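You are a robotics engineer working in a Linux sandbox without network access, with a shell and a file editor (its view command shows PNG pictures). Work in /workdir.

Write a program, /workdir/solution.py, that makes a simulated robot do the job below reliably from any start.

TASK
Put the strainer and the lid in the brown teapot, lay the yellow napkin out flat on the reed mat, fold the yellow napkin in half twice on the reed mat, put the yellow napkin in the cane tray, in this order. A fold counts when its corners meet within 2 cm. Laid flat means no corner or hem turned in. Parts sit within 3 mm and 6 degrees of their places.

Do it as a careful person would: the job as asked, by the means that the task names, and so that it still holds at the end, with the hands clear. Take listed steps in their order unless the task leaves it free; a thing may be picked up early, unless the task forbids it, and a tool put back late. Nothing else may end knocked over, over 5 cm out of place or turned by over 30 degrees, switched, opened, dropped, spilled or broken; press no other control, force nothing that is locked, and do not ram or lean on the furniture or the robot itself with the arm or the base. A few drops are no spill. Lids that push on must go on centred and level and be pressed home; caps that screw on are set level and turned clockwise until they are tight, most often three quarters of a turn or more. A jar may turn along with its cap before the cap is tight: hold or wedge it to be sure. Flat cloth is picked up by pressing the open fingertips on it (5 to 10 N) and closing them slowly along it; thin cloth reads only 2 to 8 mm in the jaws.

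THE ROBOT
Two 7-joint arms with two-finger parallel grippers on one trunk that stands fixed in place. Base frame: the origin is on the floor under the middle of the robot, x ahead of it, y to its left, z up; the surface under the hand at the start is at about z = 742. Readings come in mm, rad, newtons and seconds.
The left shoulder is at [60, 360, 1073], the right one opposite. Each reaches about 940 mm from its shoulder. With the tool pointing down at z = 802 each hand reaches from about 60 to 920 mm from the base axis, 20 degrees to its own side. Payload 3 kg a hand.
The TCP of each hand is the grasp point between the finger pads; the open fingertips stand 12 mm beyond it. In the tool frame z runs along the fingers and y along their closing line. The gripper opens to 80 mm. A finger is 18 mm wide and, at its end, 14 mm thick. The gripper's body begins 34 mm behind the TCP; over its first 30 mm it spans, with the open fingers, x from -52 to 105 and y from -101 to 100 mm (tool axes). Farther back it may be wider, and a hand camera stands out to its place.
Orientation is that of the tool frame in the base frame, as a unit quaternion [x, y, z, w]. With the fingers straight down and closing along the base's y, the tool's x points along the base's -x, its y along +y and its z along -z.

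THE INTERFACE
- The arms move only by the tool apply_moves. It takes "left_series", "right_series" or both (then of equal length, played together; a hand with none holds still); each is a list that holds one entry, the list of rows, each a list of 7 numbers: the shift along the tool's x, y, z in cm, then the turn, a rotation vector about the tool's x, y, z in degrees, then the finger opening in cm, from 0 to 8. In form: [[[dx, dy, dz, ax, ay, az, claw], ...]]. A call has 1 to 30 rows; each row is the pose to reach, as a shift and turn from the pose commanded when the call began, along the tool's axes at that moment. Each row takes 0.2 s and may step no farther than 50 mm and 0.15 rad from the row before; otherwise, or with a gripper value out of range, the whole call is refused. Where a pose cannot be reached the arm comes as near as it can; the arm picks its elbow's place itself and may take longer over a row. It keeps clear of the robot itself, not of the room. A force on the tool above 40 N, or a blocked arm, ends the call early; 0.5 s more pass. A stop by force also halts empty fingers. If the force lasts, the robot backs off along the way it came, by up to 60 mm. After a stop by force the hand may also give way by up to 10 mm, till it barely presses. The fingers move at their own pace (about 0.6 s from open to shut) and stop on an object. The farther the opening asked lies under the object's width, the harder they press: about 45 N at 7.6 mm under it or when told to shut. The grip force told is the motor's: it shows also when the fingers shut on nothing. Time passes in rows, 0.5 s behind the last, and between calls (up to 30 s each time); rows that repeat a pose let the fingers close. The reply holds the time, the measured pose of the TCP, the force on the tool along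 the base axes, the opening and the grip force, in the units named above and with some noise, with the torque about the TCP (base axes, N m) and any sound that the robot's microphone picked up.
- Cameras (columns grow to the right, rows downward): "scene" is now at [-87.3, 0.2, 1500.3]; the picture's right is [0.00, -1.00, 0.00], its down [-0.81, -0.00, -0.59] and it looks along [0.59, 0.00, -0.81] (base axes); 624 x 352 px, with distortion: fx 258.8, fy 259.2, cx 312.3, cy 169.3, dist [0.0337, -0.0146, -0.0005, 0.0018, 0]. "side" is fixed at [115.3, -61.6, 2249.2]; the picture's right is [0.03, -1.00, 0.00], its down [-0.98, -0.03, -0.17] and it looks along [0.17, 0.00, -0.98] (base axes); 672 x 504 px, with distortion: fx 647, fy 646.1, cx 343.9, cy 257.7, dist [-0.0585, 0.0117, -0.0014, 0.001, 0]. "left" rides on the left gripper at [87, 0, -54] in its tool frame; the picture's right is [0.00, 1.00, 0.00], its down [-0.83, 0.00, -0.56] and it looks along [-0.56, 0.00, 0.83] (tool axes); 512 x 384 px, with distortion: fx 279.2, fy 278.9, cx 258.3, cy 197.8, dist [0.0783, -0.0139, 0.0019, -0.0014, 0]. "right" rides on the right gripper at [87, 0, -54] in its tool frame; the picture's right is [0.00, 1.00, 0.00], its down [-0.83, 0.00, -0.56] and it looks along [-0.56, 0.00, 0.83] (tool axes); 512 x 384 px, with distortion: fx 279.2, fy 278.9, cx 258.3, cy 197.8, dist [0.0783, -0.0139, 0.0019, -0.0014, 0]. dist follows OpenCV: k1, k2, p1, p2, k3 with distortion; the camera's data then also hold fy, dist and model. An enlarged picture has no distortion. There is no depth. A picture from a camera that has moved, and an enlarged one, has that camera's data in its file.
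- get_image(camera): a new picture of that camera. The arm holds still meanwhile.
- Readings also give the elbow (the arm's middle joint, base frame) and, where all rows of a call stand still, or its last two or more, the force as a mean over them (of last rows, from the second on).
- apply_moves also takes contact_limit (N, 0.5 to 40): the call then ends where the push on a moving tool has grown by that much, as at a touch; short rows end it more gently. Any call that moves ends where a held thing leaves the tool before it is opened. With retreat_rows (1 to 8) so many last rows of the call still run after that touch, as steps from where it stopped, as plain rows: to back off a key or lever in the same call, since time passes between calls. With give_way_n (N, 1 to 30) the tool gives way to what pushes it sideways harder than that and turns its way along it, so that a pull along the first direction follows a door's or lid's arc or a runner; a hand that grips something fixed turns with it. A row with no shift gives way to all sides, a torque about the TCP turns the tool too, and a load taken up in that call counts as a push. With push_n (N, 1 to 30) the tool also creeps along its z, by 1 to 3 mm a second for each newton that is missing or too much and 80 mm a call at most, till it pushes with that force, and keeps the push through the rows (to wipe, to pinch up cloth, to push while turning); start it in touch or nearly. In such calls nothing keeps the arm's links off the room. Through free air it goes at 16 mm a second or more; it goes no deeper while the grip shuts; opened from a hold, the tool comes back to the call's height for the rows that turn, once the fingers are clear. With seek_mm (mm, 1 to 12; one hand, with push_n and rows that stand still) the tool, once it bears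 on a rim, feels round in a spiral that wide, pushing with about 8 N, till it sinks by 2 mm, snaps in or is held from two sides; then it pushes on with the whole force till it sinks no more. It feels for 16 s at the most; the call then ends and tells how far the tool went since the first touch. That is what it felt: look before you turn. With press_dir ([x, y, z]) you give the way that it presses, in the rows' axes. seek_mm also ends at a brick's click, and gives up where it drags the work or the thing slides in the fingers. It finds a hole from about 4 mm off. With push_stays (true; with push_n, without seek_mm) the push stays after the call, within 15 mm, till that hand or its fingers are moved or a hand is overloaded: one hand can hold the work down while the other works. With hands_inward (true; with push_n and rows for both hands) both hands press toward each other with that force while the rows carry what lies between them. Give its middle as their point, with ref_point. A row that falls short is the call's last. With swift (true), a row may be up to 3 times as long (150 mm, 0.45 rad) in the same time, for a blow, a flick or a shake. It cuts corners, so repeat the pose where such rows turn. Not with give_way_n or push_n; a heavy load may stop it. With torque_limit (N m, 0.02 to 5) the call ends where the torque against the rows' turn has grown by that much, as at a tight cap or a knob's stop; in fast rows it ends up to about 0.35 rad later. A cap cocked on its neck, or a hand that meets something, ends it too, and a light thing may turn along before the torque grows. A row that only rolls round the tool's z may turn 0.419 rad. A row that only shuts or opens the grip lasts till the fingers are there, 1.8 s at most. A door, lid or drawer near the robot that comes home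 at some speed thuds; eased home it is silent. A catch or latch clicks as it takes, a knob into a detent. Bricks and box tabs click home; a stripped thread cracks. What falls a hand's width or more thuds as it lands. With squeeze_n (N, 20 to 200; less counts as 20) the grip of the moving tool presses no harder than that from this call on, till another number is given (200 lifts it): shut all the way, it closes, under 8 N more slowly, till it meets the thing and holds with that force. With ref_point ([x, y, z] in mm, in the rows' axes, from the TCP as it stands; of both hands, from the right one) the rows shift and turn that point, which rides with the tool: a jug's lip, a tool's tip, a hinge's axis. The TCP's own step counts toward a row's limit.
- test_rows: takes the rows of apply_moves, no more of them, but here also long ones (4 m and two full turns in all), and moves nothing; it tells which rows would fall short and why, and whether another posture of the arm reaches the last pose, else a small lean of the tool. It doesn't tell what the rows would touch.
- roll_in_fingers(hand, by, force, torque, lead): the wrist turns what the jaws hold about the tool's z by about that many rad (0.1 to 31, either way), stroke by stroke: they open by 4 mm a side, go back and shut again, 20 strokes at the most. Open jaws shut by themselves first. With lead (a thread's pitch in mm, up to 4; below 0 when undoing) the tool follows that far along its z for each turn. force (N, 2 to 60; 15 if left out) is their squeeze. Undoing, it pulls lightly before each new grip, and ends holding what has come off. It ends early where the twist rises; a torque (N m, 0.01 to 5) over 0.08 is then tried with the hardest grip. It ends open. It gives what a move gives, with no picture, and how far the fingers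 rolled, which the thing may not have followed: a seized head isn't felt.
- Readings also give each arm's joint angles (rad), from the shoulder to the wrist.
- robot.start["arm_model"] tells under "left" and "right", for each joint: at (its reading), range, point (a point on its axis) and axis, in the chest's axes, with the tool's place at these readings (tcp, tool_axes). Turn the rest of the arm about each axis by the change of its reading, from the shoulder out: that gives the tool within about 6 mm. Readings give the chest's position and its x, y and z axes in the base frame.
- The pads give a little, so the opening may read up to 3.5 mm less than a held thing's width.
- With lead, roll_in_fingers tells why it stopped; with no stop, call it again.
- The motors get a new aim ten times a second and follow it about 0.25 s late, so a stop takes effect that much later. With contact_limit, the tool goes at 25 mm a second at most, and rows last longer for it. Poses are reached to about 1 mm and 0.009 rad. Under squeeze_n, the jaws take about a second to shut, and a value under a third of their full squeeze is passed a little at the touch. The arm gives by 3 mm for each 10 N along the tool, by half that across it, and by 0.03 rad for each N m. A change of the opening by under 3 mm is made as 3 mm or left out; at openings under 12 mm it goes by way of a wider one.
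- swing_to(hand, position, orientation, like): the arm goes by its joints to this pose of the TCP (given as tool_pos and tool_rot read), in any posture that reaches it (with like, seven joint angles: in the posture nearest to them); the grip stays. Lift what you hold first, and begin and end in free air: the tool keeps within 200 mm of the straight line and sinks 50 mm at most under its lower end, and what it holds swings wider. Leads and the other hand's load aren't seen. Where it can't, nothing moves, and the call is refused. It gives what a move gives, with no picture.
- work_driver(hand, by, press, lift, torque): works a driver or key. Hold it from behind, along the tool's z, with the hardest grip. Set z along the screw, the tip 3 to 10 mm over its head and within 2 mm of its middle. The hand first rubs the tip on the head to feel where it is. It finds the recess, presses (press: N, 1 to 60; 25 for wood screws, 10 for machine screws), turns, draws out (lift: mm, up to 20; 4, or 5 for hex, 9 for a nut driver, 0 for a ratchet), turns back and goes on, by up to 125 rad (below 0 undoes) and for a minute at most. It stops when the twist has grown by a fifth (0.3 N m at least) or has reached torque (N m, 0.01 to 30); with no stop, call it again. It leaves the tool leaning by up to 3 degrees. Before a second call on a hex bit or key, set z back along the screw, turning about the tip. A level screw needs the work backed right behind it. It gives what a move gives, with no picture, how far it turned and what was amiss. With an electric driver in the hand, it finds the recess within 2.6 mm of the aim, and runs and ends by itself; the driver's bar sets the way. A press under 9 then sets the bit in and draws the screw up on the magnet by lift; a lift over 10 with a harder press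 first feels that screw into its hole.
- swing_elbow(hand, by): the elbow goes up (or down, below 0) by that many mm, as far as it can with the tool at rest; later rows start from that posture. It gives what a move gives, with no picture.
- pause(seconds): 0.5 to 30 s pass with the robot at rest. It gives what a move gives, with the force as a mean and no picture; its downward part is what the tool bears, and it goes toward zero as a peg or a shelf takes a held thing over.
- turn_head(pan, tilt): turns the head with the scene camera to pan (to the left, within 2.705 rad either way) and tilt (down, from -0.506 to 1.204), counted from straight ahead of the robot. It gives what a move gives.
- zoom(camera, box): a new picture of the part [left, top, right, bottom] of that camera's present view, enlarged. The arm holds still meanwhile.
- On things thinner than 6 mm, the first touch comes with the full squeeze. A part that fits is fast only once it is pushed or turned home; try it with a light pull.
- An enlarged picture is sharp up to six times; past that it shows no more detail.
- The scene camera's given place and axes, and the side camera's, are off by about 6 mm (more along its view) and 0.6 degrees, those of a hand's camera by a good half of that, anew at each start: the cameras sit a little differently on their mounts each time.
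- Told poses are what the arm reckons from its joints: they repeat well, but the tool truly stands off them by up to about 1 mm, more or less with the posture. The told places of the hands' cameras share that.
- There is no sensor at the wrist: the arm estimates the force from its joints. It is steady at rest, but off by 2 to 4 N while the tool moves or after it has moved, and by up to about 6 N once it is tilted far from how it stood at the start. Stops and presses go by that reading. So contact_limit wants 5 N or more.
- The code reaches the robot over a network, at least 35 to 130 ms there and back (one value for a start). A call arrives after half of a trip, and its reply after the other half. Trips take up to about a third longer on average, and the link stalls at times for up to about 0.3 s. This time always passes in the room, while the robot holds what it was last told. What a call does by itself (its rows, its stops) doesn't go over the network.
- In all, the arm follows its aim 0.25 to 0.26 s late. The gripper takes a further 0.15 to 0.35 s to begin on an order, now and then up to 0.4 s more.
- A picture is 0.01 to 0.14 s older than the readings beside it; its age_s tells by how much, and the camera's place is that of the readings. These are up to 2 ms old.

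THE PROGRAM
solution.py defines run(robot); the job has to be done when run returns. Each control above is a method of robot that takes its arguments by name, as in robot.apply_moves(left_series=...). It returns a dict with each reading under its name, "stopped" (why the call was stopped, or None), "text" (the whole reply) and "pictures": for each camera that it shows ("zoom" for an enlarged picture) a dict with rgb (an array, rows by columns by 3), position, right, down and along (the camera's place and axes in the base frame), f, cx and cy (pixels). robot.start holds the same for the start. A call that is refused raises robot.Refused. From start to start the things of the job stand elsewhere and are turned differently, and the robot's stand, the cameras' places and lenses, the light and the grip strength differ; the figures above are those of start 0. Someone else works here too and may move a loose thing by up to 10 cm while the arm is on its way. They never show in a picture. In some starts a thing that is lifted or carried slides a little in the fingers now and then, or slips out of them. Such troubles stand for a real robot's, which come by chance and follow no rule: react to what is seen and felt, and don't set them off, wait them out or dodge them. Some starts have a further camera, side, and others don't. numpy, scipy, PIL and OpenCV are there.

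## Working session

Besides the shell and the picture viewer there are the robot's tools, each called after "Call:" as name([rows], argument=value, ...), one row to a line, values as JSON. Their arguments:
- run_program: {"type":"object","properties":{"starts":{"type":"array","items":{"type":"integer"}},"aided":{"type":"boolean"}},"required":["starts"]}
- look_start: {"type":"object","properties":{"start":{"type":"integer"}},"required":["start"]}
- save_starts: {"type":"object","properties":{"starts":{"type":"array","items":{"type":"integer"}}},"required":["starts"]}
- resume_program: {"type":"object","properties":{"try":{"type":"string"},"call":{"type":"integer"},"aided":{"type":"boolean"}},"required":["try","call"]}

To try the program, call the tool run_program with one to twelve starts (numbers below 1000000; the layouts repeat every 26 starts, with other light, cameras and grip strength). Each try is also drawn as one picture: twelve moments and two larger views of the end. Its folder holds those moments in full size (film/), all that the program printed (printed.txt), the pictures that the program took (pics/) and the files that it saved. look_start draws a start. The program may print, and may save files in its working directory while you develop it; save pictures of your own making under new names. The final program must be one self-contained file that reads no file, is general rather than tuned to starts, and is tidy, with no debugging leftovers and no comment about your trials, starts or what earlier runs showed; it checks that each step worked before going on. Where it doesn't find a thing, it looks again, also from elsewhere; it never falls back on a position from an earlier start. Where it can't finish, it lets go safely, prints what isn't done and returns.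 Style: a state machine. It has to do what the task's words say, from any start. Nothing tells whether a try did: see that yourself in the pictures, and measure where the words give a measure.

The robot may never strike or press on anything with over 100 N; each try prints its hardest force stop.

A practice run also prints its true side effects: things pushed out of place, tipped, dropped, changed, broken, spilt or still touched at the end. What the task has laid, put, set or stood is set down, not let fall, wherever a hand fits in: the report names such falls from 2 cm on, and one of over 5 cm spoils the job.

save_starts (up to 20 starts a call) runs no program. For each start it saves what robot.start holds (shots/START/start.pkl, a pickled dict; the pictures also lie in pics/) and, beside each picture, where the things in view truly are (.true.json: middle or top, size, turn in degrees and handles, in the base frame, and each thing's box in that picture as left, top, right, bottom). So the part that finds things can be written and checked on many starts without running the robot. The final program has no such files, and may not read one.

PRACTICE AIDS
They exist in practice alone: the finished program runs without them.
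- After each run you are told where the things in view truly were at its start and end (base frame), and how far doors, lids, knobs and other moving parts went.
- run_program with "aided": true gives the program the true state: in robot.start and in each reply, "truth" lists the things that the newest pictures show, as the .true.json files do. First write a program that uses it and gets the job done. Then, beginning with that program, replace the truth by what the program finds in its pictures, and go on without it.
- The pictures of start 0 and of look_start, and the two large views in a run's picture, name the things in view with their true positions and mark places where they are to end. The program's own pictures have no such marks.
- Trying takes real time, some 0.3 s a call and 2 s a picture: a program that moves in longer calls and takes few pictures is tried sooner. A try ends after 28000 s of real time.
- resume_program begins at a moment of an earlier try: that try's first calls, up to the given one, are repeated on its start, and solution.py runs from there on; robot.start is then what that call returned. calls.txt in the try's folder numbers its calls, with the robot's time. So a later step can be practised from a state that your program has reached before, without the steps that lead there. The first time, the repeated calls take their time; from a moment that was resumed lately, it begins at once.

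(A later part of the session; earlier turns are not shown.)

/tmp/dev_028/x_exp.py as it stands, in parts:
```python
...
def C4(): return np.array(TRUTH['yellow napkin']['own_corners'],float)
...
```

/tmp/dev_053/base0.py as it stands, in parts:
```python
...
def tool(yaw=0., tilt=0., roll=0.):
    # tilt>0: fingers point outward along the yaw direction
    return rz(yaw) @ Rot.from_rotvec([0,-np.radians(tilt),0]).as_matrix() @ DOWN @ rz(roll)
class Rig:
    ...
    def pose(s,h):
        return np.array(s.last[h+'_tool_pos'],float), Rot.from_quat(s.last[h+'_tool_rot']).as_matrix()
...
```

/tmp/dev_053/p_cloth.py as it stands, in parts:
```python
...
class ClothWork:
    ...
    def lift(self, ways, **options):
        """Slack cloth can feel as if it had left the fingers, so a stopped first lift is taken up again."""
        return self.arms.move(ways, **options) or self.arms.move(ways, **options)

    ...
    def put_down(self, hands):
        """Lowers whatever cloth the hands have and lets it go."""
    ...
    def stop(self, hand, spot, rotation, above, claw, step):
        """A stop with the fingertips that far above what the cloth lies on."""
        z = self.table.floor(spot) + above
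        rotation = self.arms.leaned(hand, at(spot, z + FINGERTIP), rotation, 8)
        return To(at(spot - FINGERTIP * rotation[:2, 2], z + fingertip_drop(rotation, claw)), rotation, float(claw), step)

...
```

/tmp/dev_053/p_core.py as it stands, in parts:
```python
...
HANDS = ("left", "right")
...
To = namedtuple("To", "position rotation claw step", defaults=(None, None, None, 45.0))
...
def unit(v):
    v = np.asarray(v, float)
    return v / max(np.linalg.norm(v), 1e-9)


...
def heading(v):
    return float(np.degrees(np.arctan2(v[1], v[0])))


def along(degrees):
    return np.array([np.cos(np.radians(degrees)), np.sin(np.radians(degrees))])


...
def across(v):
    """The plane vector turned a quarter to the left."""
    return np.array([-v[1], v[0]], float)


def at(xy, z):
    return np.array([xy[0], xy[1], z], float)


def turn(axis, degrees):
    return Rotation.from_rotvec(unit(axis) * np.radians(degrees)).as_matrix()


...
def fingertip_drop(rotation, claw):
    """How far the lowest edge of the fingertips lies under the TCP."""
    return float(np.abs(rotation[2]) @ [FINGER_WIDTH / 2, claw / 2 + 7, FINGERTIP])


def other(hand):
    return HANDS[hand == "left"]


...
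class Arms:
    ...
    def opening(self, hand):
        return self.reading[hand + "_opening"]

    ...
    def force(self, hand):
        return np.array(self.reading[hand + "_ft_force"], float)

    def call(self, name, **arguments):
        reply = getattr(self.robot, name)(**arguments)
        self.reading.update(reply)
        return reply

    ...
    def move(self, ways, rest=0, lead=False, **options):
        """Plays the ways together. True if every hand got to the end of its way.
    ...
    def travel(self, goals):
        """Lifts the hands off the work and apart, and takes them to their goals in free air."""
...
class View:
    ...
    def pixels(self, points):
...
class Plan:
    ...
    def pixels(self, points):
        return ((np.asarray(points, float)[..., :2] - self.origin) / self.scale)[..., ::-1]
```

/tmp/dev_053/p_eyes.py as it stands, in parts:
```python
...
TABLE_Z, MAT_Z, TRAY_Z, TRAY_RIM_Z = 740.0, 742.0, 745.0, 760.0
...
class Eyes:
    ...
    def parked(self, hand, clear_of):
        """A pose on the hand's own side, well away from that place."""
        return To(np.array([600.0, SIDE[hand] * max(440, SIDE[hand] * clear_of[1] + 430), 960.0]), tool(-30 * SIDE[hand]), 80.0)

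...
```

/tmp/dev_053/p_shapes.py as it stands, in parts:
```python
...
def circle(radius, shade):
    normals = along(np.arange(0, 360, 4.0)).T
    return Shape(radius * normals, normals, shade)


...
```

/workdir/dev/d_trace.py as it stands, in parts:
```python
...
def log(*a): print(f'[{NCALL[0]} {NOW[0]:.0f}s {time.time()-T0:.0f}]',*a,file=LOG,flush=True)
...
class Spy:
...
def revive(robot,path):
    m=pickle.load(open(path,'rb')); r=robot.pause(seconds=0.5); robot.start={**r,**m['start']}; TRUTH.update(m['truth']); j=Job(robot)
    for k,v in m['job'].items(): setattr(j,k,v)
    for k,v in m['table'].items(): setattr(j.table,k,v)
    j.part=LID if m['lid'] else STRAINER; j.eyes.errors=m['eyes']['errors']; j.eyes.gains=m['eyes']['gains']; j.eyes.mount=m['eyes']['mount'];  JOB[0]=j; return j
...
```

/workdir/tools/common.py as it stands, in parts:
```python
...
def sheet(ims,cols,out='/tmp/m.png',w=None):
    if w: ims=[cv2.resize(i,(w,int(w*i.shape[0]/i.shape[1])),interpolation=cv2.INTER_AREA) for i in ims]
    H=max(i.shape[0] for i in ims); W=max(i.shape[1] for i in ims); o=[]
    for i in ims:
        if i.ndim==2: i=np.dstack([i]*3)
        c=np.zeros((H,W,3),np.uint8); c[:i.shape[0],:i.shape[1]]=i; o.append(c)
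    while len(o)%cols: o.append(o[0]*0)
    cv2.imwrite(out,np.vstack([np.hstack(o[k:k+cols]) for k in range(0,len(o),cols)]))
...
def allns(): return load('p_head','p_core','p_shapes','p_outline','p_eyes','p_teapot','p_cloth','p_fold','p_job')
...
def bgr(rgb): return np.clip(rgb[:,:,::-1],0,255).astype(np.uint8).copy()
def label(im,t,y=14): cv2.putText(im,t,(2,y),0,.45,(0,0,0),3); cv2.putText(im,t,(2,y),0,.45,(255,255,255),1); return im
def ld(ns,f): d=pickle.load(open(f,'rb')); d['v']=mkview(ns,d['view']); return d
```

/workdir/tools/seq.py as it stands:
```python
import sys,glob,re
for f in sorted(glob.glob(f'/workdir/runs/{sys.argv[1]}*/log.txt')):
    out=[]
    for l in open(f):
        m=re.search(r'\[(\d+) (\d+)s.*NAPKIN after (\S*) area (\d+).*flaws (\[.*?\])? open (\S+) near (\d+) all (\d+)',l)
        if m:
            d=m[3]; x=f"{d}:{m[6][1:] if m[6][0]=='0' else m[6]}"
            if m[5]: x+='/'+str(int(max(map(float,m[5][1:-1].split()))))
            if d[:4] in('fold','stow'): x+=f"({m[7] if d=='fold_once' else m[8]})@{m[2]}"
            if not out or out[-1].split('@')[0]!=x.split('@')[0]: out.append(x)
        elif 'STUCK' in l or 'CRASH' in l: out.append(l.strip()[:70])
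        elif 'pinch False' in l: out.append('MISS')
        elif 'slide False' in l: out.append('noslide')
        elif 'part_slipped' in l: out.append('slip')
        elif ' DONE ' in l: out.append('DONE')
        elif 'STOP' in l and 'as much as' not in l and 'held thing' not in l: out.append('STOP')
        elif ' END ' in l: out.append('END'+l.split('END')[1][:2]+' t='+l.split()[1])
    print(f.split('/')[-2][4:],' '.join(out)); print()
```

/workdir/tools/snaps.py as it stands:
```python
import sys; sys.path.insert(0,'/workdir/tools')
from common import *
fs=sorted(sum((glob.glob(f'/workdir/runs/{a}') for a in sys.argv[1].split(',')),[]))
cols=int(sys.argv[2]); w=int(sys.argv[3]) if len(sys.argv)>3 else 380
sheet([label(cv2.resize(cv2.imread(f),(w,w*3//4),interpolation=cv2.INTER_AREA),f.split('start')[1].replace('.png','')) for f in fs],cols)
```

```bash
cd /workdir; python3 tools/seq.py 054 | cut -c1-800 | grep -v '^$'; python3 tools/stages.py 054 | cut -c1-200
```

```text
start131 slip :.27 MISS drag:.29 drag:.47 lay:.61 MISS lay:.62 lay:.69 lay:.95/11 comb4:.96/5 iron4:.97/-1 tauten:.99/-2 fold_once:.5(8)@368 turn_strip:.5 fold_again:.5(292)@401 turn_strip:.5 STOP fold_again:.5(288)@458 fold_again:.27(16)@510 stow:.17(110)@554 drag:.27 drag:.24 END 2 t=647s
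start133 :.23 drag:.35 lay:.48 lay:.54 lay:.84/15 tauten:.87/53 comb6:.9/35 iron6:.92/40 comb6:.93/37 iron6:.93/41 lay:.96/22 comb2:.97/19 iron2:.97/19 comb2:.97/20 iron2:.97/19 lay:.96/20 comb2:.97/6 lay:.96/18 comb2:.97/8 comb6:.97/2 fold_once:.5(13)@548 turn_strip:.51 fold_again:.27(39)@608 stow:.26(40)@629 END 4 t=652s
start136 :.25 MISS drag:.27 drag:.2 drag:.34 lay:.35 lay:.37 lay:.74 lay:.92/8 comb2:.96/1 iron3:.87/4 comb2:.92/1 tauten:.95/0 tauten:.98/1 fold_once:.5(10)@412 turn_strip:.5 fold_again:.27(159)@475 stow:.27(101)@508 END 5 t=511s
start137 slip :.22 drag:.39 lay:.7 lay:.96/-1 tauten:.98/-3 fold_once:.5(11)@242 turn_strip:.5 fold_again:.26(195)@295 stow:.26(194)@316 stow:.26(198)@354 drag:.26 drag:.33 lay:.64 lay:.9/27 comb0:.95/11 iron0:.93/9 comb0:.95/10 iron0:.9/11 lay:.71 MISS lay:.73 STOP MISS lay:.73 lay:.94/24 END 2 t=648s
start139 :.23 drag:.28 lay:.4 lay:.46 lay:.55 lay:.92/19 comb0:.95/4 iron3:.93/5 comb2:.94/4 comb2:.95/4 iron2:.95/4 tauten:.97/2 comb3:.97/3 fold_once:.49(16)@431 turn_strip:.5 fold_again:.26(152)@489 stow:.26(15)@522 END 5 t=525s
start140 :.29 drag:.31 lay:.58 lay:.87/16 tauten:.86/13 tauten:.86/11 lay:.97/-3 fold_once:.5(11)@280 turn_strip:.5 fold_again:.27(194)@335 stow:.27(203)@372 STOP MISS drag:.28 STOP drag:.28 drag:.31 drag:.53 lay:.71 lay:.88/10 STOP tauten:.88/11 STOP tauten:.88/11 MISS lay:.88/9 tauten:.91/12 comb3:.95/4 END 2 t=645s
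start141 slip :.23 drag:.29 lay:.46 lay:.67 lay:.93/7 comb0:.94/9 iron0:.95/1 tauten:.97/1 fold_once:.5(19)@332 turn_strip:.5 fold_again:.27(202)@383 stow:.26(203)@416 END 5 t=419s
start144 :.22 drag:.42 lay:.78 MISS lay:.78 lay:.88/40 comb4:.91/46 iron4:.92/45 comb4:.91/53 centre:.91/49 iron4:.91/49 lay:.94/17 comb0:.95/1 tauten:.97/1 fold_once:.5(5)@406 turn_strip:.5 STOP fold_again:.26(37)@461 stow:.26(35)@483 stow:.26(33)@504 stow:.26(34)@526 stow:.25(35)@557 END 5 t=560s
start148 :.22 drag:.3 lay:.34 lay:.46 drag:.44 lay:.18 drag:.29 lay:.46 lay:.76 lay:.91/15 comb6:.91/14 iron6:.86/26 tauten:.91/22 comb6:.94/8 comb0:.94/7 iron0:.95/2 iron7:.93/3 iron2:.93/4 comb2:.95/2 fold_once:.49(14)@533 turn_strip:.5 fold_again:.26(20)@586 stow:.25(29)@620 END 5 t=623s
start149 slip slip :.27 drag:.43 lay:.79 lay:.96/-1 tauten:.98/0 fold_once:.5(8)@292 turn_strip:.51 fold_again:.27(18)@357 stow:.26(20)@381 stow:.25(18)@415 END 5 t=418s
start151 :.26 drag:.27 lay:.48 lay:.91/0 tauten:.95/0 iron5:.9/-3 tauten:.93/-2 tauten:.96/-1 fold_once:.49(6)@336 turn_strip:.49 fold_again:.26(15)@402 stow:.26(14)@423 stow:.26(23)@446 stow:.26(25)@468 stow:.26(26)@489 stow:.25(29)@511 stow:.26(34)@532 [277 536s 1387] STUCK stowing the napkin did not work END 4 t=540s
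start152 slip :.21 drag:.27 lay:.54 lay:.75 STOP MISS lay:.75 lay:.9/1 STOP tauten:.9/0 STOP tauten:.9/1 lay:.96/0 tauten:.98/-1 fold_once:.49(5)@349 turn_strip:.5 fold_again:.27(16)@400 stow:.26(25)@431 END 5 t=434s
fold_once
131 V o [1.8, 1.8] len (292,295,293,290) | R tip (1,-8,10) drag (-2,2) sw (-2,2) err (4,7,-1) | L tip (-1,7,10) drag (-7,5) sw (1,-0) err (4,0,1)
133 V o [2.1, 1.8] len (288,287,286,284) | R tip (-1,-12,-4) drag (-1,-3) sw (-1,1) err (-11,-4,6) | L tip (1,0,3) drag (9,-1) sw (-1,0) err (-6,-4,4)
136 V o [1.7, 2.0] len (295,294,293,286) | R tip (0,-2,6) drag (2,-2) sw (4,2) err (-0,-1,7) | L tip (-0,15,-13) drag (10,-3) sw (-6,0) err (-6,4,7)
137 V o [2.0, 2.0] len (291,285,294,289) | R tip (-0,-15,-13) drag (-2,1) sw (-1,0) err (-2,-2,11) | L tip (0,1,7) drag (3,-1) sw (-1,1) err (1,1,6)
139 V o [1.6, 1.9] len (280,294,293,290) | R tip (0,-12,-12) drag (12,2) sw (1,2) err (-6,-4,15) | L tip (-0,1,-2) drag (1,1) sw (-2,-0) err (1,-3,1)
140 V o [1.8, 2.1] len (292,288,289,287) | R tip (-0,-15,-12) drag (1,2) sw (-1,1) err (-5,-6,8) | L tip (0,2,7) drag (-1,1) sw (-0,-1) err (1,-4,0)
141 V o [2.2, 1.6] len (281,293,286,279) | R tip (-0,-6,7) drag (2,3) sw (0,0) err (-3,-3,-1) | L tip (-0,14,-13) drag (4,2) sw (-2,0) err (-12,10,11)
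144 V o [2.0, 1.6] len (296,287,292,292) | R tip (-0,-2,6) drag (-1,-1) sw (-2,1) err (2,4,1) | L tip (-0,3,-0) drag (2,-3) sw (-0,-1) err (-4,2,3)
148 V o [2.1, 1.9] len (278,290,283,281) | R tip (1,-15,-2) drag (-3,2) sw (-2,1) err (0,-12,6) | L tip (-0,9,-12) drag (1,-2) sw (-1,-1) err (-5,-4,13)
149 V o [2.1, 1.9] len (285,287,294,284) | R tip (-1,-5,7) drag (3,-1) sw (1,-1) err (1,2,5) | L tip (0,9,-12) drag (2,-2) sw (2,1) err (-0,6,6)
151 V o [2.0, 1.7] len (287,288,294,291) | R tip (0,0,6) drag (1,1) sw (-0,1) err (-3,4,3) | L tip (-0,5,-10) drag (3,-3) sw (0,-1) err (-2,5,3)
152 V o [2.2, 2.2] len (284,290,290,288) | R tip (-0,-13,3) drag (2,2) sw (-1,-0) err (-2,1,0) | L tip (-1,-1,-0) drag (1,1) sw (-1,-0) err (-4,-3,2)
fold_again
131 V o [2.1, 1.8] L pre (-1,-2,-4) (-5,4,-1) tips (1,9,-7) (1,10,-4) drag (3,-4) (2,-5) end (4,4,4) (10,3,10) (-2,2,0)
133 V o [2.1, 2.4] R pre (-4,11,6) (-3,7,4) tips (-0,-2,-4) (-21,-7,-18) drag (5,4) (7,6) end (14,1,2) (-23,-5,12) (-2,2,2)
136 V o [2.0, 1.7] R pre (-1,1,7) (-4,-6,-7) tips (1,-8,-13) (-33,-4,-34) drag (-7,1) (-8,-2) end (10,1,11) (-89,126,5) (-1,-1,0)
137 V o [9.2, 2.0] L pre (-1,0,6) (-2,2,-11) tips (-4,14,-4) (2,9,-6) drag (1,-2) (0,1) end (1,3,12) (-142,-129,24) (-1,-1,-2)
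139 V o [8.8, 1.6] R pre (-4,7,15) (-3,-1,1) tips (-0,-3,5) (-35,-5,-32) drag (-7,-4) (-6,-2) end (5,-3,1) (-92,113,7) (-1,0,0)
140 V o [1.8, 1.8] R pre (-6,7,9) (-5,-2,0) tips (0,-11,-12) (-22,2,-27) drag (-0,5) (-3,3) end (-1,-2,10) (-143,129,8) (-2,0,0)
141 V o [1.6, 1.9] R pre (-3,3,0) (-10,-13,-11) tips (0,-11,-13) (-34,1,-31) drag (-2,1) (-3,-4) end (-5,13,12) (-146,138,-4) (-3,-4,-5)
144 V o [2.3, 7.7] R pre (-4,1,-2) (-1,-3,-3) tips (-2,-7,-14) (-2,-10,-3) drag (-1,2) (1,4) end (-30,-1,15) (5,-7,7) (-2,-3,0)
148 V o [1.8, 8.2] R pre (-12,1,6) (-4,5,12) tips (-3,-5,-2) (0,5,-15) drag (-0,-4) (-1,3) end (9,6,6) (-5,11,12) (-2,-1,4)
149 V o [1.6, 2.1] R pre (-2,0,-5) (-6,-0,-6) tips (-1,-11,1) (-1,-11,11) drag (-5,7) (-5,3) end (7,-3,4) (14,-3,4) (-3,1,-0)
151 V o [2.0, 5.6] R pre (-4,-2,-3) (-6,-2,-3) tips (-2,-12,-12) (-2,-7,-10) drag (-1,2) (1,4) end (1,-8,10) (4,-5,10) (-4,-3,-2)
152 V o [1.8, 7.2] R pre (-0,-2,0) (-4,4,2) tips (-2,-11,-9) (0,-12,-11) drag (8,7) (6,7) end (1,-13,6) (1,-11,5) (0,2,0)
```

```bash
cd /workdir; cat > tools/closes.py <<'E'
import sys; sys.path.insert(0,'/workdir/tools')
from common import *
ns=allns()
# closes.py cols width half RUNGLOB did1,did2 : plans of the close pictures, true corners marked
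cols,w,half=map(int,sys.argv[1:4]); ims=[]
for run in sys.argv[4].split(','):
  for r in sorted(glob.glob(f'/workdir/runs/{run}')):
    last=None
    for f in sorted(glob.glob(r+'/v*close.pkl')):
        d=ld(ns,f)
        if d['did'] not in sys.argv[5].split(','): continue
        Cn=np.array(d['truth']['yellow napkin']['own_corners'],float)
        p=ns['Plan'](d['v'],d['c'],half,746,2*half/w); im=bgr(p.rgb*1.0)
        for k,c in enumerate(Cn):
            ray=c-d['v'].position; q=d['v'].position+ray*(746-d['v'].position[2])/ray[2]
            u=p.pixels(q).astype(int); cv2.circle(im,tuple(map(int,u)),2,[(0,0,255),(0,160,0),(255,0,0),(255,0,255)][k],-1)
        im=np.ascontiguousarray(im[::-1,::-1]); label(im,r.split('start')[-1]+' '+d['did'][-5:]+str([round(c[2]-742) for c in Cn])+f" {np.linalg.norm(Cn[:,None]-Cn,axis=-1).max():.0f}"); ims.append(im)
sheet(ims,cols)
E
python3 tools/closes.py 6 310 112 '054*' fold_again,stow
```

```text
(no output)
```

View /tmp/m.png

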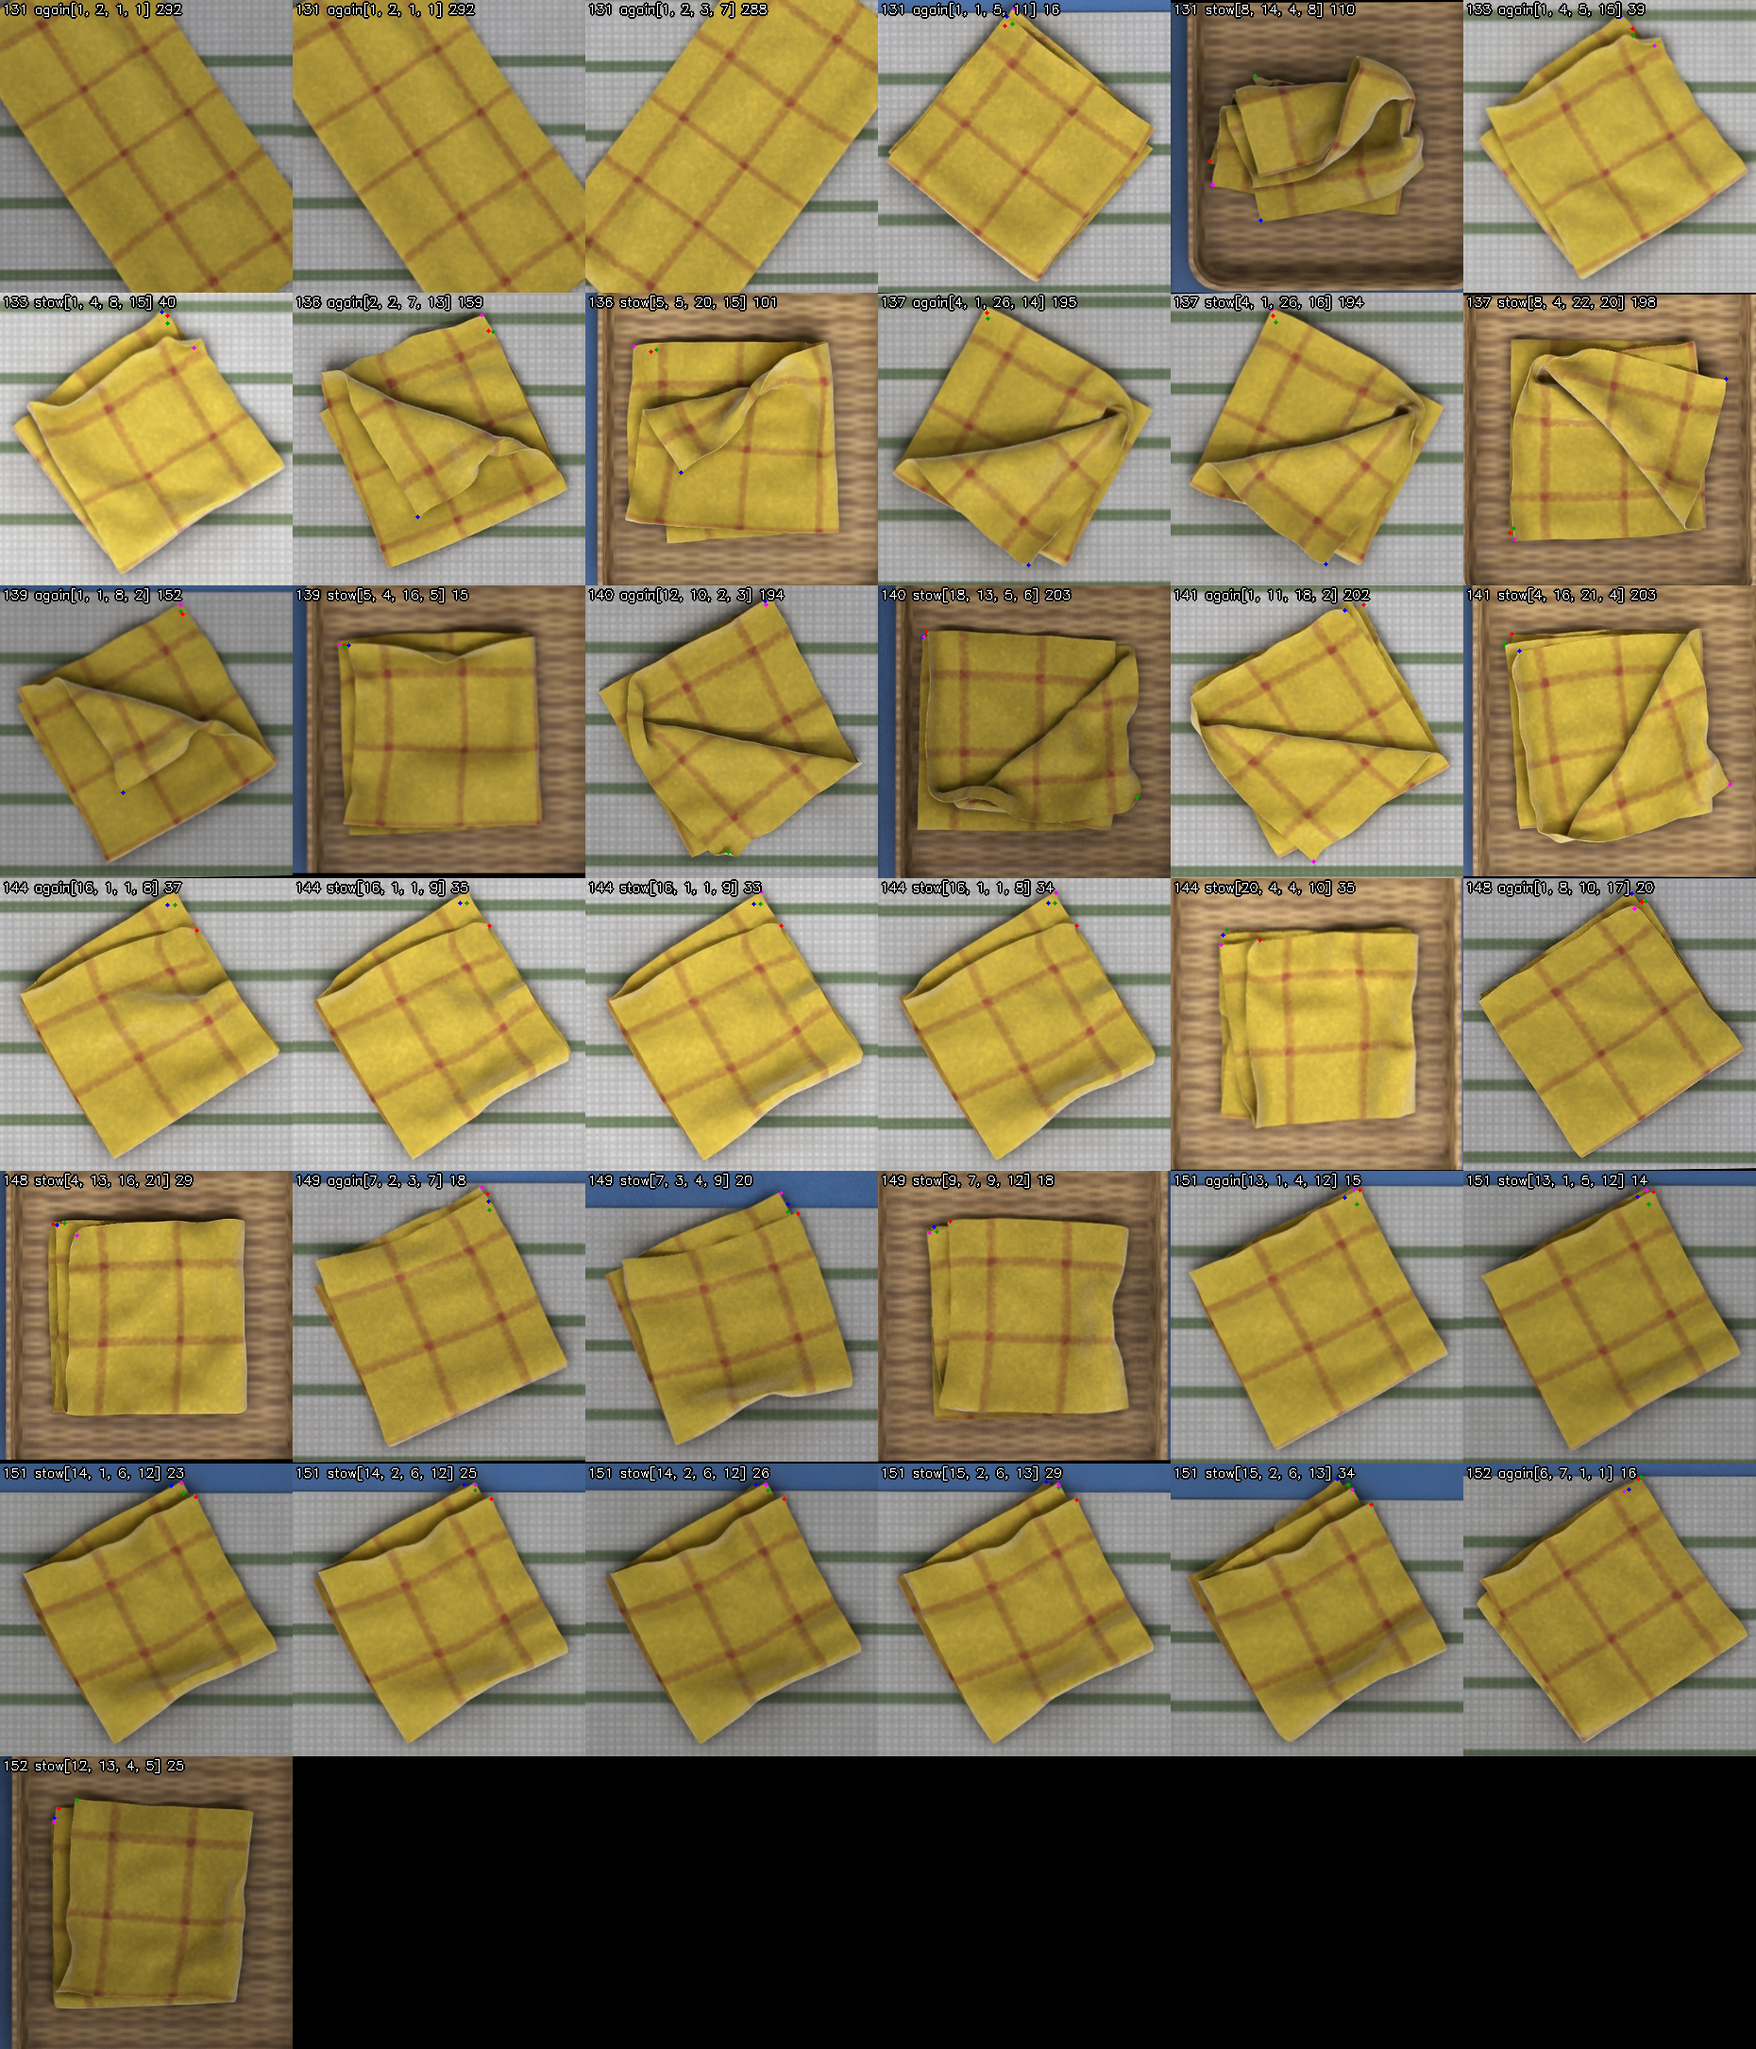

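```bash
cd /workdir; head -c 600 runs/054_start137/calls.txt; echo; grep -h ' press ' runs/054_start13*/log.txt | sed 's/.*press//' | head -12 | tr '\n' ' '; grep -n 'STATE\|STAGE\|lift' runs/054_start137/log.txt | sed -n '/fold_once/,/stow/p' | cut -c1-110 | grep -v 'STAGE arc'; grep -h 'lift' runs/054*/log.txt | grep -v 'open 0.[6-9]' | grep 'open 0.2' | cut -c1-70; ls runs/054_start137/memo*
```

```text
1 0.1 s get_image
2 2.5 s apply_moves
3 2.5 s get_image
4 6.1 s apply_moves
5 6.1 s get_image
6 9.8 s apply_moves
7 9.9 s get_image
8 13.6 s apply_moves
9 13.7 s get_image
10 17.4 s apply_moves
11 17.4 s get_image
12 21.1 s apply_moves
13 21.1 s get_image
14 23.5 s apply_moves
15 24.5 s apply_moves
16 24.5 s zoom
17 26.1 s apply_moves
18 27.1 s apply_moves
19 27.1 s zoom
20 28.5 s apply_moves
21 29.4 s apply_moves
22 29.5 s zoom
23 30.5 s apply_moves
24 32.2 s apply_moves
25 32.3 s zoom
26 34.2 s apply_moves
27 35.1 s apply_moves
28 36.0 s apply_moves
29 37.0 s apply_moves
30 39.2 s apply_move
 [(0.6, 4.3)]  [(0.4, 2.4)]  [(1.0, -0.1), (0.0, 2.3)]  [(2.1, 9.9), (0.2, 6.2)]  [(1.3, -0.4), (-0.1, 3.2)]  [(0.2, 0.9), (-0.0, 0.7)]  [(1.7, 1.1), (-0.4, 2.8)]  [(1.4, 0.6), (-0.5, 5.4)]  [(2.8, 2.1), (-0.3, 2.9)]  [(-0.3, 3.0), (-0.4, 4.4)]  [(-0.1, 4.3)]  [(0.9, 7.7)] 86:[129 208s 522] STATE fold_once
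88:[129 208s 522]    STAGE start {"C": [[410.0, -139.0, 743.0], [701.0, -130.0, 743.0], [692.0, 159.0, 749.0],
89:[133 219s 547]    lift True [(2.0, 16.0), (2.0, 16.9)] open 0.89 near 253 all 386 [[446, -139, 762], [698, 
90:[133 219s 547]    STAGE grip {"C": [[446.0, -139.0, 762.0], [698.0, -129.0, 743.0], [690.0, 160.0, 750.0], 
99:[142 230s 595]    STAGE open {"C": [[684.0, -132.0, 757.0], [699.0, -130.0, 743.0], [695.0, 159.0, 744.0], 
100:[144 238s 624]    STAGE done {"C": [[696.0, -131.0, 754.0], [698.0, -129.0, 743.0], [694.0, 159.0, 744.0],
102:[144 238s 624] STATE check_fold
104:[147 242s 632] STATE turn_strip
106:[151 253s 657] STATE check_fold
108:[154 257s 665] STATE fold_again
110:[154 257s 665]    STAGE start {"C": [[724.0, 27.0, 754.0], [723.0, 30.0, 743.0], [483.0, 187.0, 744.0], [4
111:[158 269s 698]    lift True [(9.2, 19.6), (2.0, 9.9)] open 0.46 near 11 all 261 [[722, 25, 754], [721, 28,
112:[158 269s 698]    STAGE grip {"C": [[722.0, 25.0, 754.0], [721.0, 28.0, 743.0], [509.0, 165.0, 770.0], [50
121:[167 281s 747]    STAGE open {"C": [[726.0, 28.0, 749.0], [723.0, 28.0, 743.0], [534.0, 2.0, 767.0], [714.
122:[169 290s 784]    STAGE done {"C": [[724.0, 29.0, 746.0], [721.0, 28.0, 743.0], [533.0, -1.0, 768.0], [725
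124:[169 290s 784] STATE check_fold
128:[174 299s 795] STATE stow
[272 529s 1439]    lift True [(6.5, 29.4)] open 0.24 near 12 all 16 [[
[237 494s 1464]    lift True [(2.4, 39.4)] open 0.23 near 151 all 156 
[188 332s 899]    lift True [(4.3, 3.3)] open 0.22 near 171 all 174 [[
[244 509s 1461]    lift True [(7.6, 29.4)] open 0.24 near 147 all 153 
[181 351s 994]    lift True [(6.3, 22.5)] open 0.26 near 187 all 189 [
[208 402s 1163]    lift True [(2.6, 43.9)] open 0.24 near 170 all 186 
[263 544s 1531]    lift True [(2.5, 43.9)] open 0.21 near 33 all 36 [[
[310 606s 1864]    lift True [(2.8, 9.5)] open 0.22 near 17 all 23 [[7
[199 401s 1045]    lift True [(4.6, 30.6)] open 0.22 near 11 all 19 [[
[215 418s 1159]    lift True [(3.2, 4.4)] open 0.23 near 10 all 19 [[7
runs/054_start137/memo0011_find_part.pkl
runs/054_start137/memo0029_find_part.pkl
runs/054_start137/memo0059_find_part.pkl
runs/054_start137/memo0089_spread.pkl
runs/054_start137/memo0101_spread.pkl
runs/054_start137/memo0112_spread.pkl
runs/054_start137/memo0123_spread.pkl
runs/054_start137/memo0127_spread.pkl
runs/054_start137/memo0144_check_fold.pkl
runs/054_start137/memo0151_check_fold.pkl
runs/054_start137/memo0169_check_fold.pkl
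runs/054_start137/memo0179_check_fold.pkl
runs/054_start137/memo0191_check_stowed.pkl
runs/054_start137/memo0195_spread.pkl
runs/054_start137/memo0207_spread.pkl
runs/054_start137/memo0219_spread.pkl
runs/054_start137/memo0230_spread.pkl
runs/054_start137/memo0242_spread.pkl
runs/054_start137/memo0251_spread.pkl
runs/054_start137/memo0257_spread.pkl
runs/054_start137/memo0265_spread.pkl
runs/054_start137/memo0271_spread.pkl
runs/054_start137/memo0285_spread.pkl
runs/054_start137/memo0296_spread.pkl
runs/054_start137/memo0300_spread.pkl
runs/054_start137/memo0313_spread.pkl
```

```bash
cd /workdir; grep -h QUAD runs/054_start137/log.txt | cut -c1-140; cat > dev/x_lab2.py <<'E'

def variant():
    p='/workdir/dev/queue.txt'; q=open(p).read().split(); open(p,'w').write(' '.join(q[1:])); log('VARIANT',q[0]); return q[0]
def snap(j,tag,hands=HANDS):
    for h in hands:
        r=j.arms.call('get_image',camera=h); cv2.imwrite(f's{NCALL[0]:03d}_{tag}_{h}.png',r['pictures'][h]['rgb'][:,:,::-1])
def zs(j,tag,h,w=110):
    r=j.arms.call('zoom',camera=h,box=[256-w,max(384-int(1.5*w),0),256+w,384]); cv2.imwrite(f's{NCALL[0]:03d}_{tag}_{h}.png',r['pictures']['zoom']['rgb'][:,:,::-1])
def feel(j,h,spot,tag,yaw=0,claw=0.,dip=0):
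    a=j.arms; R=turn(at(along(yaw),0),dip)@tool(yaw); P=lambda z,s=20:To(at(spot,MAT_Z+fingertip_drop(R,claw)+z),R,claw,s)
    a.move({h:[P(40,45),P(10)]},rest=2); out=[f'F0 {a.force(h)[2]:.1f} dz {a.pose(h)[0][2]-P(10).position[2]:.1f}']
    for z in(3,1,-1,-3,-5):
        a.move({h:[P(z,4)]},rest=2); out.append(f'{z}:({a.pose(h)[0][2]-P(0).position[2]:.1f},{a.force(h)[2]:.0f}N)')
    a.move({h:[P(40)]}); log('FEEL',tag,*out)
def tips(tag,j,h,d):
    M=np.array([[*d,0],[*across(d),0],[0,0,1]]); p=j.arms.pose(h)[0]; C=C4(); C=C[np.linalg.norm(C-p,axis=1)<90]
    log('TIPS',tag,'z',round(p[2]-742-12,1),'F',j.arms.force(h),'o',j.arms.opening(h),*[(M@(c-p)).round().astype(int) for c in C])
def scoop1(j,h,tip,d,side,dip,firm=3,pin=28,inset=14,tag='t',grow=0,pics=True):
    """one upright hand on the corner tip; d inward along the strip, side inward across it"""
    a=j.arms; yaw=heading(side); wide=pin+8
    def S(c,above,step=3,more=0,dip=dip):
        R=turn(at(across(d),0),-dip)@tool(yaw); return j.stop(h,tip+inset*side+(pin+more-c/2)*d,R,above,c,step)
    a.travel({h:S(wide,130,45),other(h):j.eyes.parked(other(h),tip)})
    a.move({h:[S(wide,30,40),S(wide,8,14),S(wide,-firm)]},rest=1); tips('down',j,h,d); pics and zs(j,tag+'a',h)
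    cs=np.linspace(wide,0,12)
    a.move({h:[S(c,-firm,dip=dip+grow*(1-c/wide)) for c in (wide,*cs[:7])]},lead=True,rest=1); tips('half',j,h,d); pics and zs(j,tag+'b',h)
    a.move({h:[S(c,-firm,dip=dip+grow*(1-c/wide)) for c in (*cs[6:],0)]},lead=True,rest=1); tips('shut',j,h,d); pics and zs(j,tag+'c',h)
    j.lift({h:[S(0,5),S(0,22,8,8)]},rest=1); tips('lift',j,h,d); zs(j,tag+'d',h,200)
    return S
E
cat dev/x_lab2.py - > dev/x_exp.py <<'E'
def run(robot):
    j=revive(Spy(robot),'/workdir/runs/054_start137/memo0151_check_fold.pkl'); a=j.arms; STATE[0]='lab'; v=variant().split(',')
    q=np.array(json.loads([l for l in open('/workdir/runs/054_start137/log.txt') if 'QUAD' in l][1].split('QUAD')[1]))
    d=unit(q[1]-q[0]); s=across(d); mid=q.mean(0)
    if len(v)>2:
        a.travel({'left':To(at(mid,890),tool(0),0.),'right':j.eyes.parked('right',mid)})
        feel(j,'left',mid,'two'); feel(j,'left',mid+110*s,'mat'); feel(j,'left',mid+110*s,'mat dip5 open36',claw=36.,dip=5)
    scoop1(j,'left',q[3],d,-s,float(v[0]),float(v[1]),tag='n')
    j.put_down(['left'])
    scoop1(j,'left' if q[2][1]>-30 else 'right',q[2],-d,-s,float(v[0]),float(v[1]),tag='f')
E
echo "3.5,3,x" > dev/queue.txt; tools/mk.sh 640 x_exp.py
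```

```text
[129 208s 522]    QUAD [[410.1, -139.1], [701.4, -131.1], [695.5, 162.4], [403.5, 157.3]]
[154 257s 665]    QUAD [[397.4, 74.8], [655.0, -94.6], [724.2, 27.2], [479.5, 189.1]]
1734 ../solution.py
```

Call:
resume_program(try="054_start137", call=154, aided=true)

```text
start 137: the program ran to its end; ended at 315 s after 43 calls; force stops 0; side effects: tray napkin is still touched; picture: runs/055_start137/film.png
truly, at the start (base frame, mm): teapot strainer middle [672.0, 234.0, 768.0], turned -63.0 degrees; brown teapot lid middle [681.0, 424.0, 756.0], turned 13.0 degrees; yellow napkin middle [468.0, 339.0, 760.0], its own corners [[391.0, 335.0, 741.0], [465.0, 270.0, 741.0], [586.0, 335.0, 741.0], [418.0, 376.0, 759.0]], 22% lying open; reed mat top [565.0, -20.0, 742.0], turned 0.0 degrees; tea tray top [547.0, -370.0, 745.0], turned -90.0 degrees; brown teapot middle [670.0, -370.0, 785.0], turned -90.0 degrees; cane tray middle [547.0, -370.0, 751.0], turned -90.0 degrees
truly, at the end (base frame, mm): teapot strainer middle [669.0, -373.0, 808.0], turned -65.0 degrees; brown teapot lid middle [669.0, -373.0, 846.0], turned 13.0 degrees; yellow napkin middle [565.0, 56.0, 746.0], its own corners [[697.0, 50.0, 763.0], [716.0, 34.0, 743.0], [487.0, 188.0, 745.0], [485.0, 187.0, 745.0]], 49% lying open; reed mat top [565.0, -20.0, 742.0], turned 0.0 degrees; tea tray top [547.0, -370.0, 745.0], turned -90.0 degrees; brown teapot middle [670.0, -370.0, 785.0], turned -90.0 degrees; cane tray middle [547.0, -370.0, 751.0], turned -90.0 degrees
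```

```bash
cd /workdir; cut -c1-200 runs/055*/log.txt; python3 tools/snaps.py '055*/s0*.png' 4 440
```

```text
[1 258s 665] VARIANT 3.5,3,x
[9 270s 696] FEEL two F0 0.2 dz 0.6 3:(3.4,-0N) 1:(1.8,2N) -1:(1.7,5N) -3:(1.6,9N) -5:(1.6,12N)
[16 279s 709] FEEL mat F0 0.4 dz -0.4 3:(2.9,-0N) 1:(0.9,-1N) -1:(0.4,2N) -3:(0.4,5N) -5:(0.4,10N)
[23 287s 726] FEEL mat dip5 open36 F0 -0.3 dz -0.0 3:(2.4,0N) 1:(1.0,-0N) -1:(0.5,3N) -3:(0.4,8N) -5:(0.3,13N)
[25 294s 739] TIPS down z 1.9 F [-2.9 -0.8 11.2] o 36.3 [ -6  15 -13] [ -8  16 -13]
[27 297s 748] TIPS half z 1.4 F [-8.5  3.1 13.4] o 16.5 [ -6  14 -12] [-7 15 -8]
[29 298s 755]    STOP stopped in row 1 (left hand): the held thing left the tool; the commanded pose is now the  [11.6, 79.9]
[29 298s 755]    move False {'left': (0.0, 0.0)}
[29 298s 755] TIPS shut z 1.6 F [ 0.2 -2.8  2. ] o 11.6 [ -5  12 -13] [-4 14 -8]
[31 300s 764]    lift True [(2.6, 3.5)] 
[31 300s 764] TIPS lift z 22.2 F [-0.8  0.  -0.7] o 2.6 [ 1 12 -9] [ 0 13 -9]
[36 308s 790] TIPS down z 1.7 F [-3.3  0.9  8.5] o 35.0 [ -7 -19  -9] [ -5 -16 -13]
[38 311s 804] TIPS half z 1.4 F [ 0.9 -1.6  5.4] o 16.2 [ -7 -18  -9] [ -7 -14 -13]
[40 313s 817] TIPS shut z 1.6 F [-0.2 -2.8  7.9] o 2.0 [  0 -18 -14] [ -5 -13 -14]
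[42 315s 827]    lift True [(2.0, 22.0)] 
[42 315s 827] TIPS lift z 22.5 F [-0.4 -1.9 -0.5] o 2.0 [  0 -18 -14] [-24 -15 -34]
```

View /tmp/m.png

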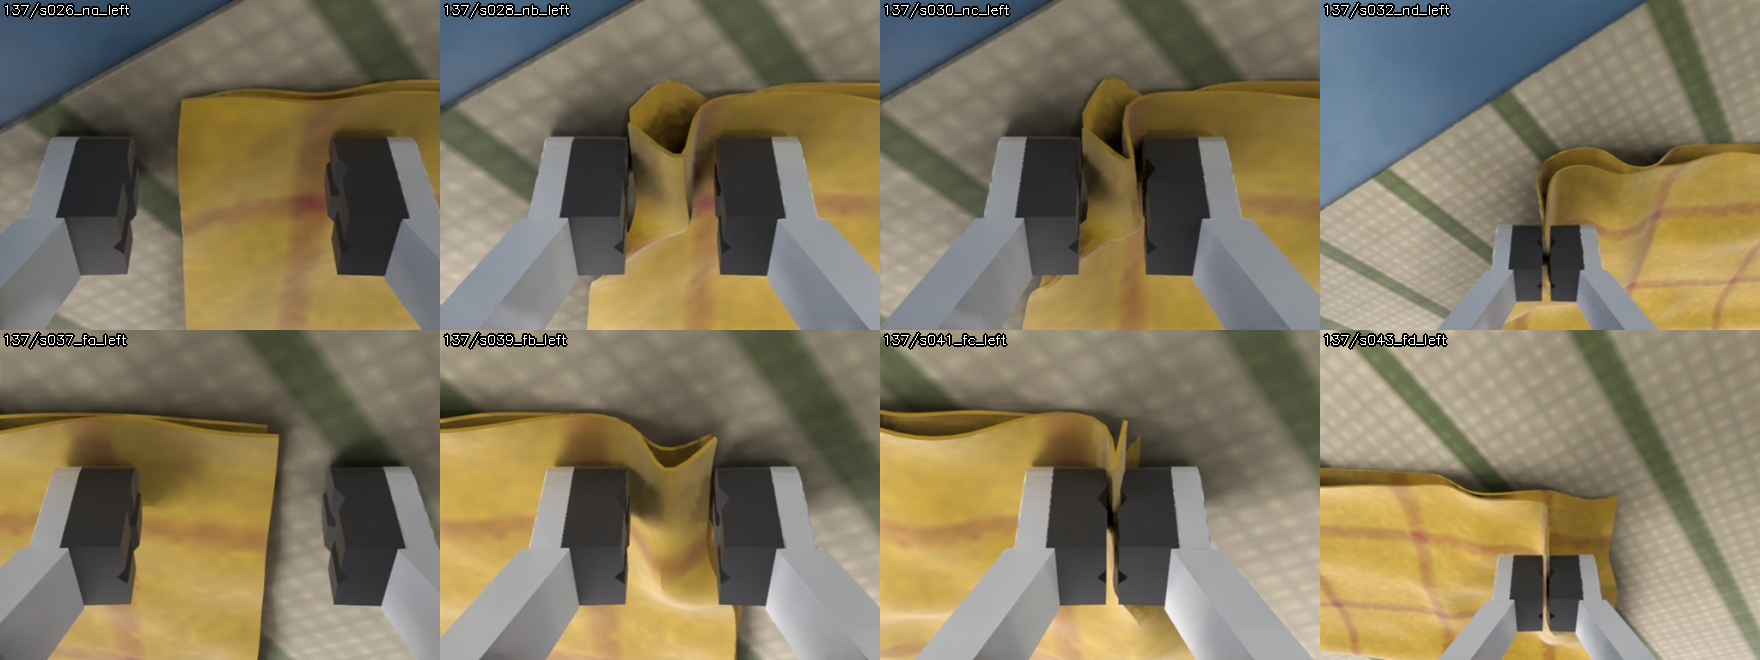

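```bash
cd /workdir; cat >> dev/x_lab2.py <<'E'
def scoop2(j,h,tip,d,side,dip,firm=3,pin=28,inset=14,tag='t',tries=3):
    a=j.arms; yaw=heading(side); wide=pin+8
    def S(c,above,step=3,more=0):
        R=turn(at(across(d),0),-dip)@tool(yaw); return j.stop(h,tip+inset*side+(pin+more-c/2)*d,R,above,c,step)
    a.travel({h:S(wide,130,45),other(h):j.eyes.parked(other(h),tip)})
    a.move({h:[S(wide,30,40),S(wide,8,14),S(wide,-firm)]}); tips('down',j,h,d)
    for k in range(tries):
        if k:
            a.move({h:[S(0,5,10),S(0,0)]+[S(c,0,6) for c in np.linspace(8,wide,6)]+[S(wide,0),S(wide,-firm)]},lead=True); tips('open',j,h,d); zs(j,tag+f'{k}o',h)
        a.move({h:[S(c,-firm) for c in (wide,*np.linspace(wide,0,12),0)]},lead=True); tips('shut',j,h,d)
        j.lift({h:[S(0,5),S(0,22,8,8)]},rest=1); tips('lift',j,h,d); zs(j,tag+f'{k}l',h,140)
        C=C4(); C=C[np.linalg.norm(C-a.pose(h)[0],axis=1)<90]
        if C[:,2].min()>755 and a.opening(h)<4.5: break
    a.move({h:[S(0,5,10),S(0,2),S(24,2),S(24,2),S(24,40,12)]})
E
cat dev/x_lab2.py - > dev/x_exp.py <<'E'
def run(robot):
    j=revive(Spy(robot),'/workdir/runs/054_start137/memo0151_check_fold.pkl'); a=j.arms; STATE[0]='lab'; v=list(map(float,variant().split(',')))
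    q=np.array([[397.4, 74.8], [655.0, -94.6], [724.2, 27.2], [479.5, 189.1]]); d=unit(q[1]-q[0]); s=across(d)
    C=C4(); scoop2(j,'left',min(C[:,:2],key=lambda p:p@d),d,-s,*v,tag='n')
    C=C4(); scoop2(j,'left',max(C[:,:2],key=lambda p:p@d),-d,-s,*v,tag='f')
E
echo "1.3,6,28 0.7,3,28 1.3,6,40" > dev/queue.txt; tools/mk.sh 640 x_exp.py
```

```text
1743 ../solution.py
```

Call:
resume_program(try="054_start137", call=154, aided=true)

```text
start 137: the program ran to its end; ended at 306 s after 23 calls; force stops 0; side effects: none; picture: runs/056_start137/film.png
truly, at the start (base frame, mm): teapot strainer middle [672.0, 234.0, 768.0], turned -63.0 degrees; brown teapot lid middle [681.0, 424.0, 756.0], turned 13.0 degrees; yellow napkin middle [468.0, 339.0, 760.0], its own corners [[391.0, 335.0, 741.0], [465.0, 270.0, 741.0], [586.0, 335.0, 741.0], [418.0, 376.0, 759.0]], 22% lying open; reed mat top [565.0, -20.0, 742.0], turned 0.0 degrees; tea tray top [547.0, -370.0, 745.0], turned -90.0 degrees; brown teapot middle [670.0, -370.0, 785.0], turned -90.0 degrees; cane tray middle [547.0, -370.0, 751.0], turned -90.0 degrees
truly, at the end (base frame, mm): teapot strainer middle [669.0, -373.0, 808.0], turned -65.0 degrees; brown teapot lid middle [669.0, -373.0, 846.0], turned 13.0 degrees; yellow napkin middle [571.0, 56.0, 745.0], its own corners [[718.0, 34.0, 753.0], [721.0, 30.0, 745.0], [501.0, 186.0, 755.0], [493.0, 188.0, 747.0]], 48% lying open; reed mat top [565.0, -20.0, 742.0], turned 0.0 degrees; tea tray top [547.0, -370.0, 745.0], turned -90.0 degrees; brown teapot middle [670.0, -370.0, 785.0], turned -90.0 degrees; cane tray middle [547.0, -370.0, 751.0], turned -90.0 degrees
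```

Call:
resume_program(try="054_start137", call=154, aided=true)

```text
start 137: the program ran to its end; ended at 288 s after 13 calls; force stops 0; side effects: none; picture: runs/057_start137/film.png
truly, at the start (base frame, mm): teapot strainer middle [672.0, 234.0, 768.0], turned -63.0 degrees; brown teapot lid middle [681.0, 424.0, 756.0], turned 13.0 degrees; yellow napkin middle [468.0, 339.0, 760.0], its own corners [[391.0, 335.0, 741.0], [465.0, 270.0, 741.0], [586.0, 335.0, 741.0], [418.0, 376.0, 759.0]], 22% lying open; reed mat top [565.0, -20.0, 742.0], turned 0.0 degrees; tea tray top [547.0, -370.0, 745.0], turned -90.0 degrees; brown teapot middle [670.0, -370.0, 785.0], turned -90.0 degrees; cane tray middle [547.0, -370.0, 751.0], turned -90.0 degrees
truly, at the end (base frame, mm): teapot strainer middle [669.0, -373.0, 808.0], turned -65.0 degrees; brown teapot lid middle [669.0, -373.0, 846.0], turned 13.0 degrees; yellow napkin middle [569.0, 52.0, 745.0], its own corners [[718.0, 37.0, 753.0], [724.0, 30.0, 743.0], [485.0, 182.0, 752.0], [486.0, 186.0, 753.0]], 49% lying open; reed mat top [565.0, -20.0, 742.0], turned 0.0 degrees; tea tray top [547.0, -370.0, 745.0], turned -90.0 degrees; brown teapot middle [670.0, -370.0, 785.0], turned -90.0 degrees; cane tray middle [547.0, -370.0, 751.0], turned -90.0 degrees
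```

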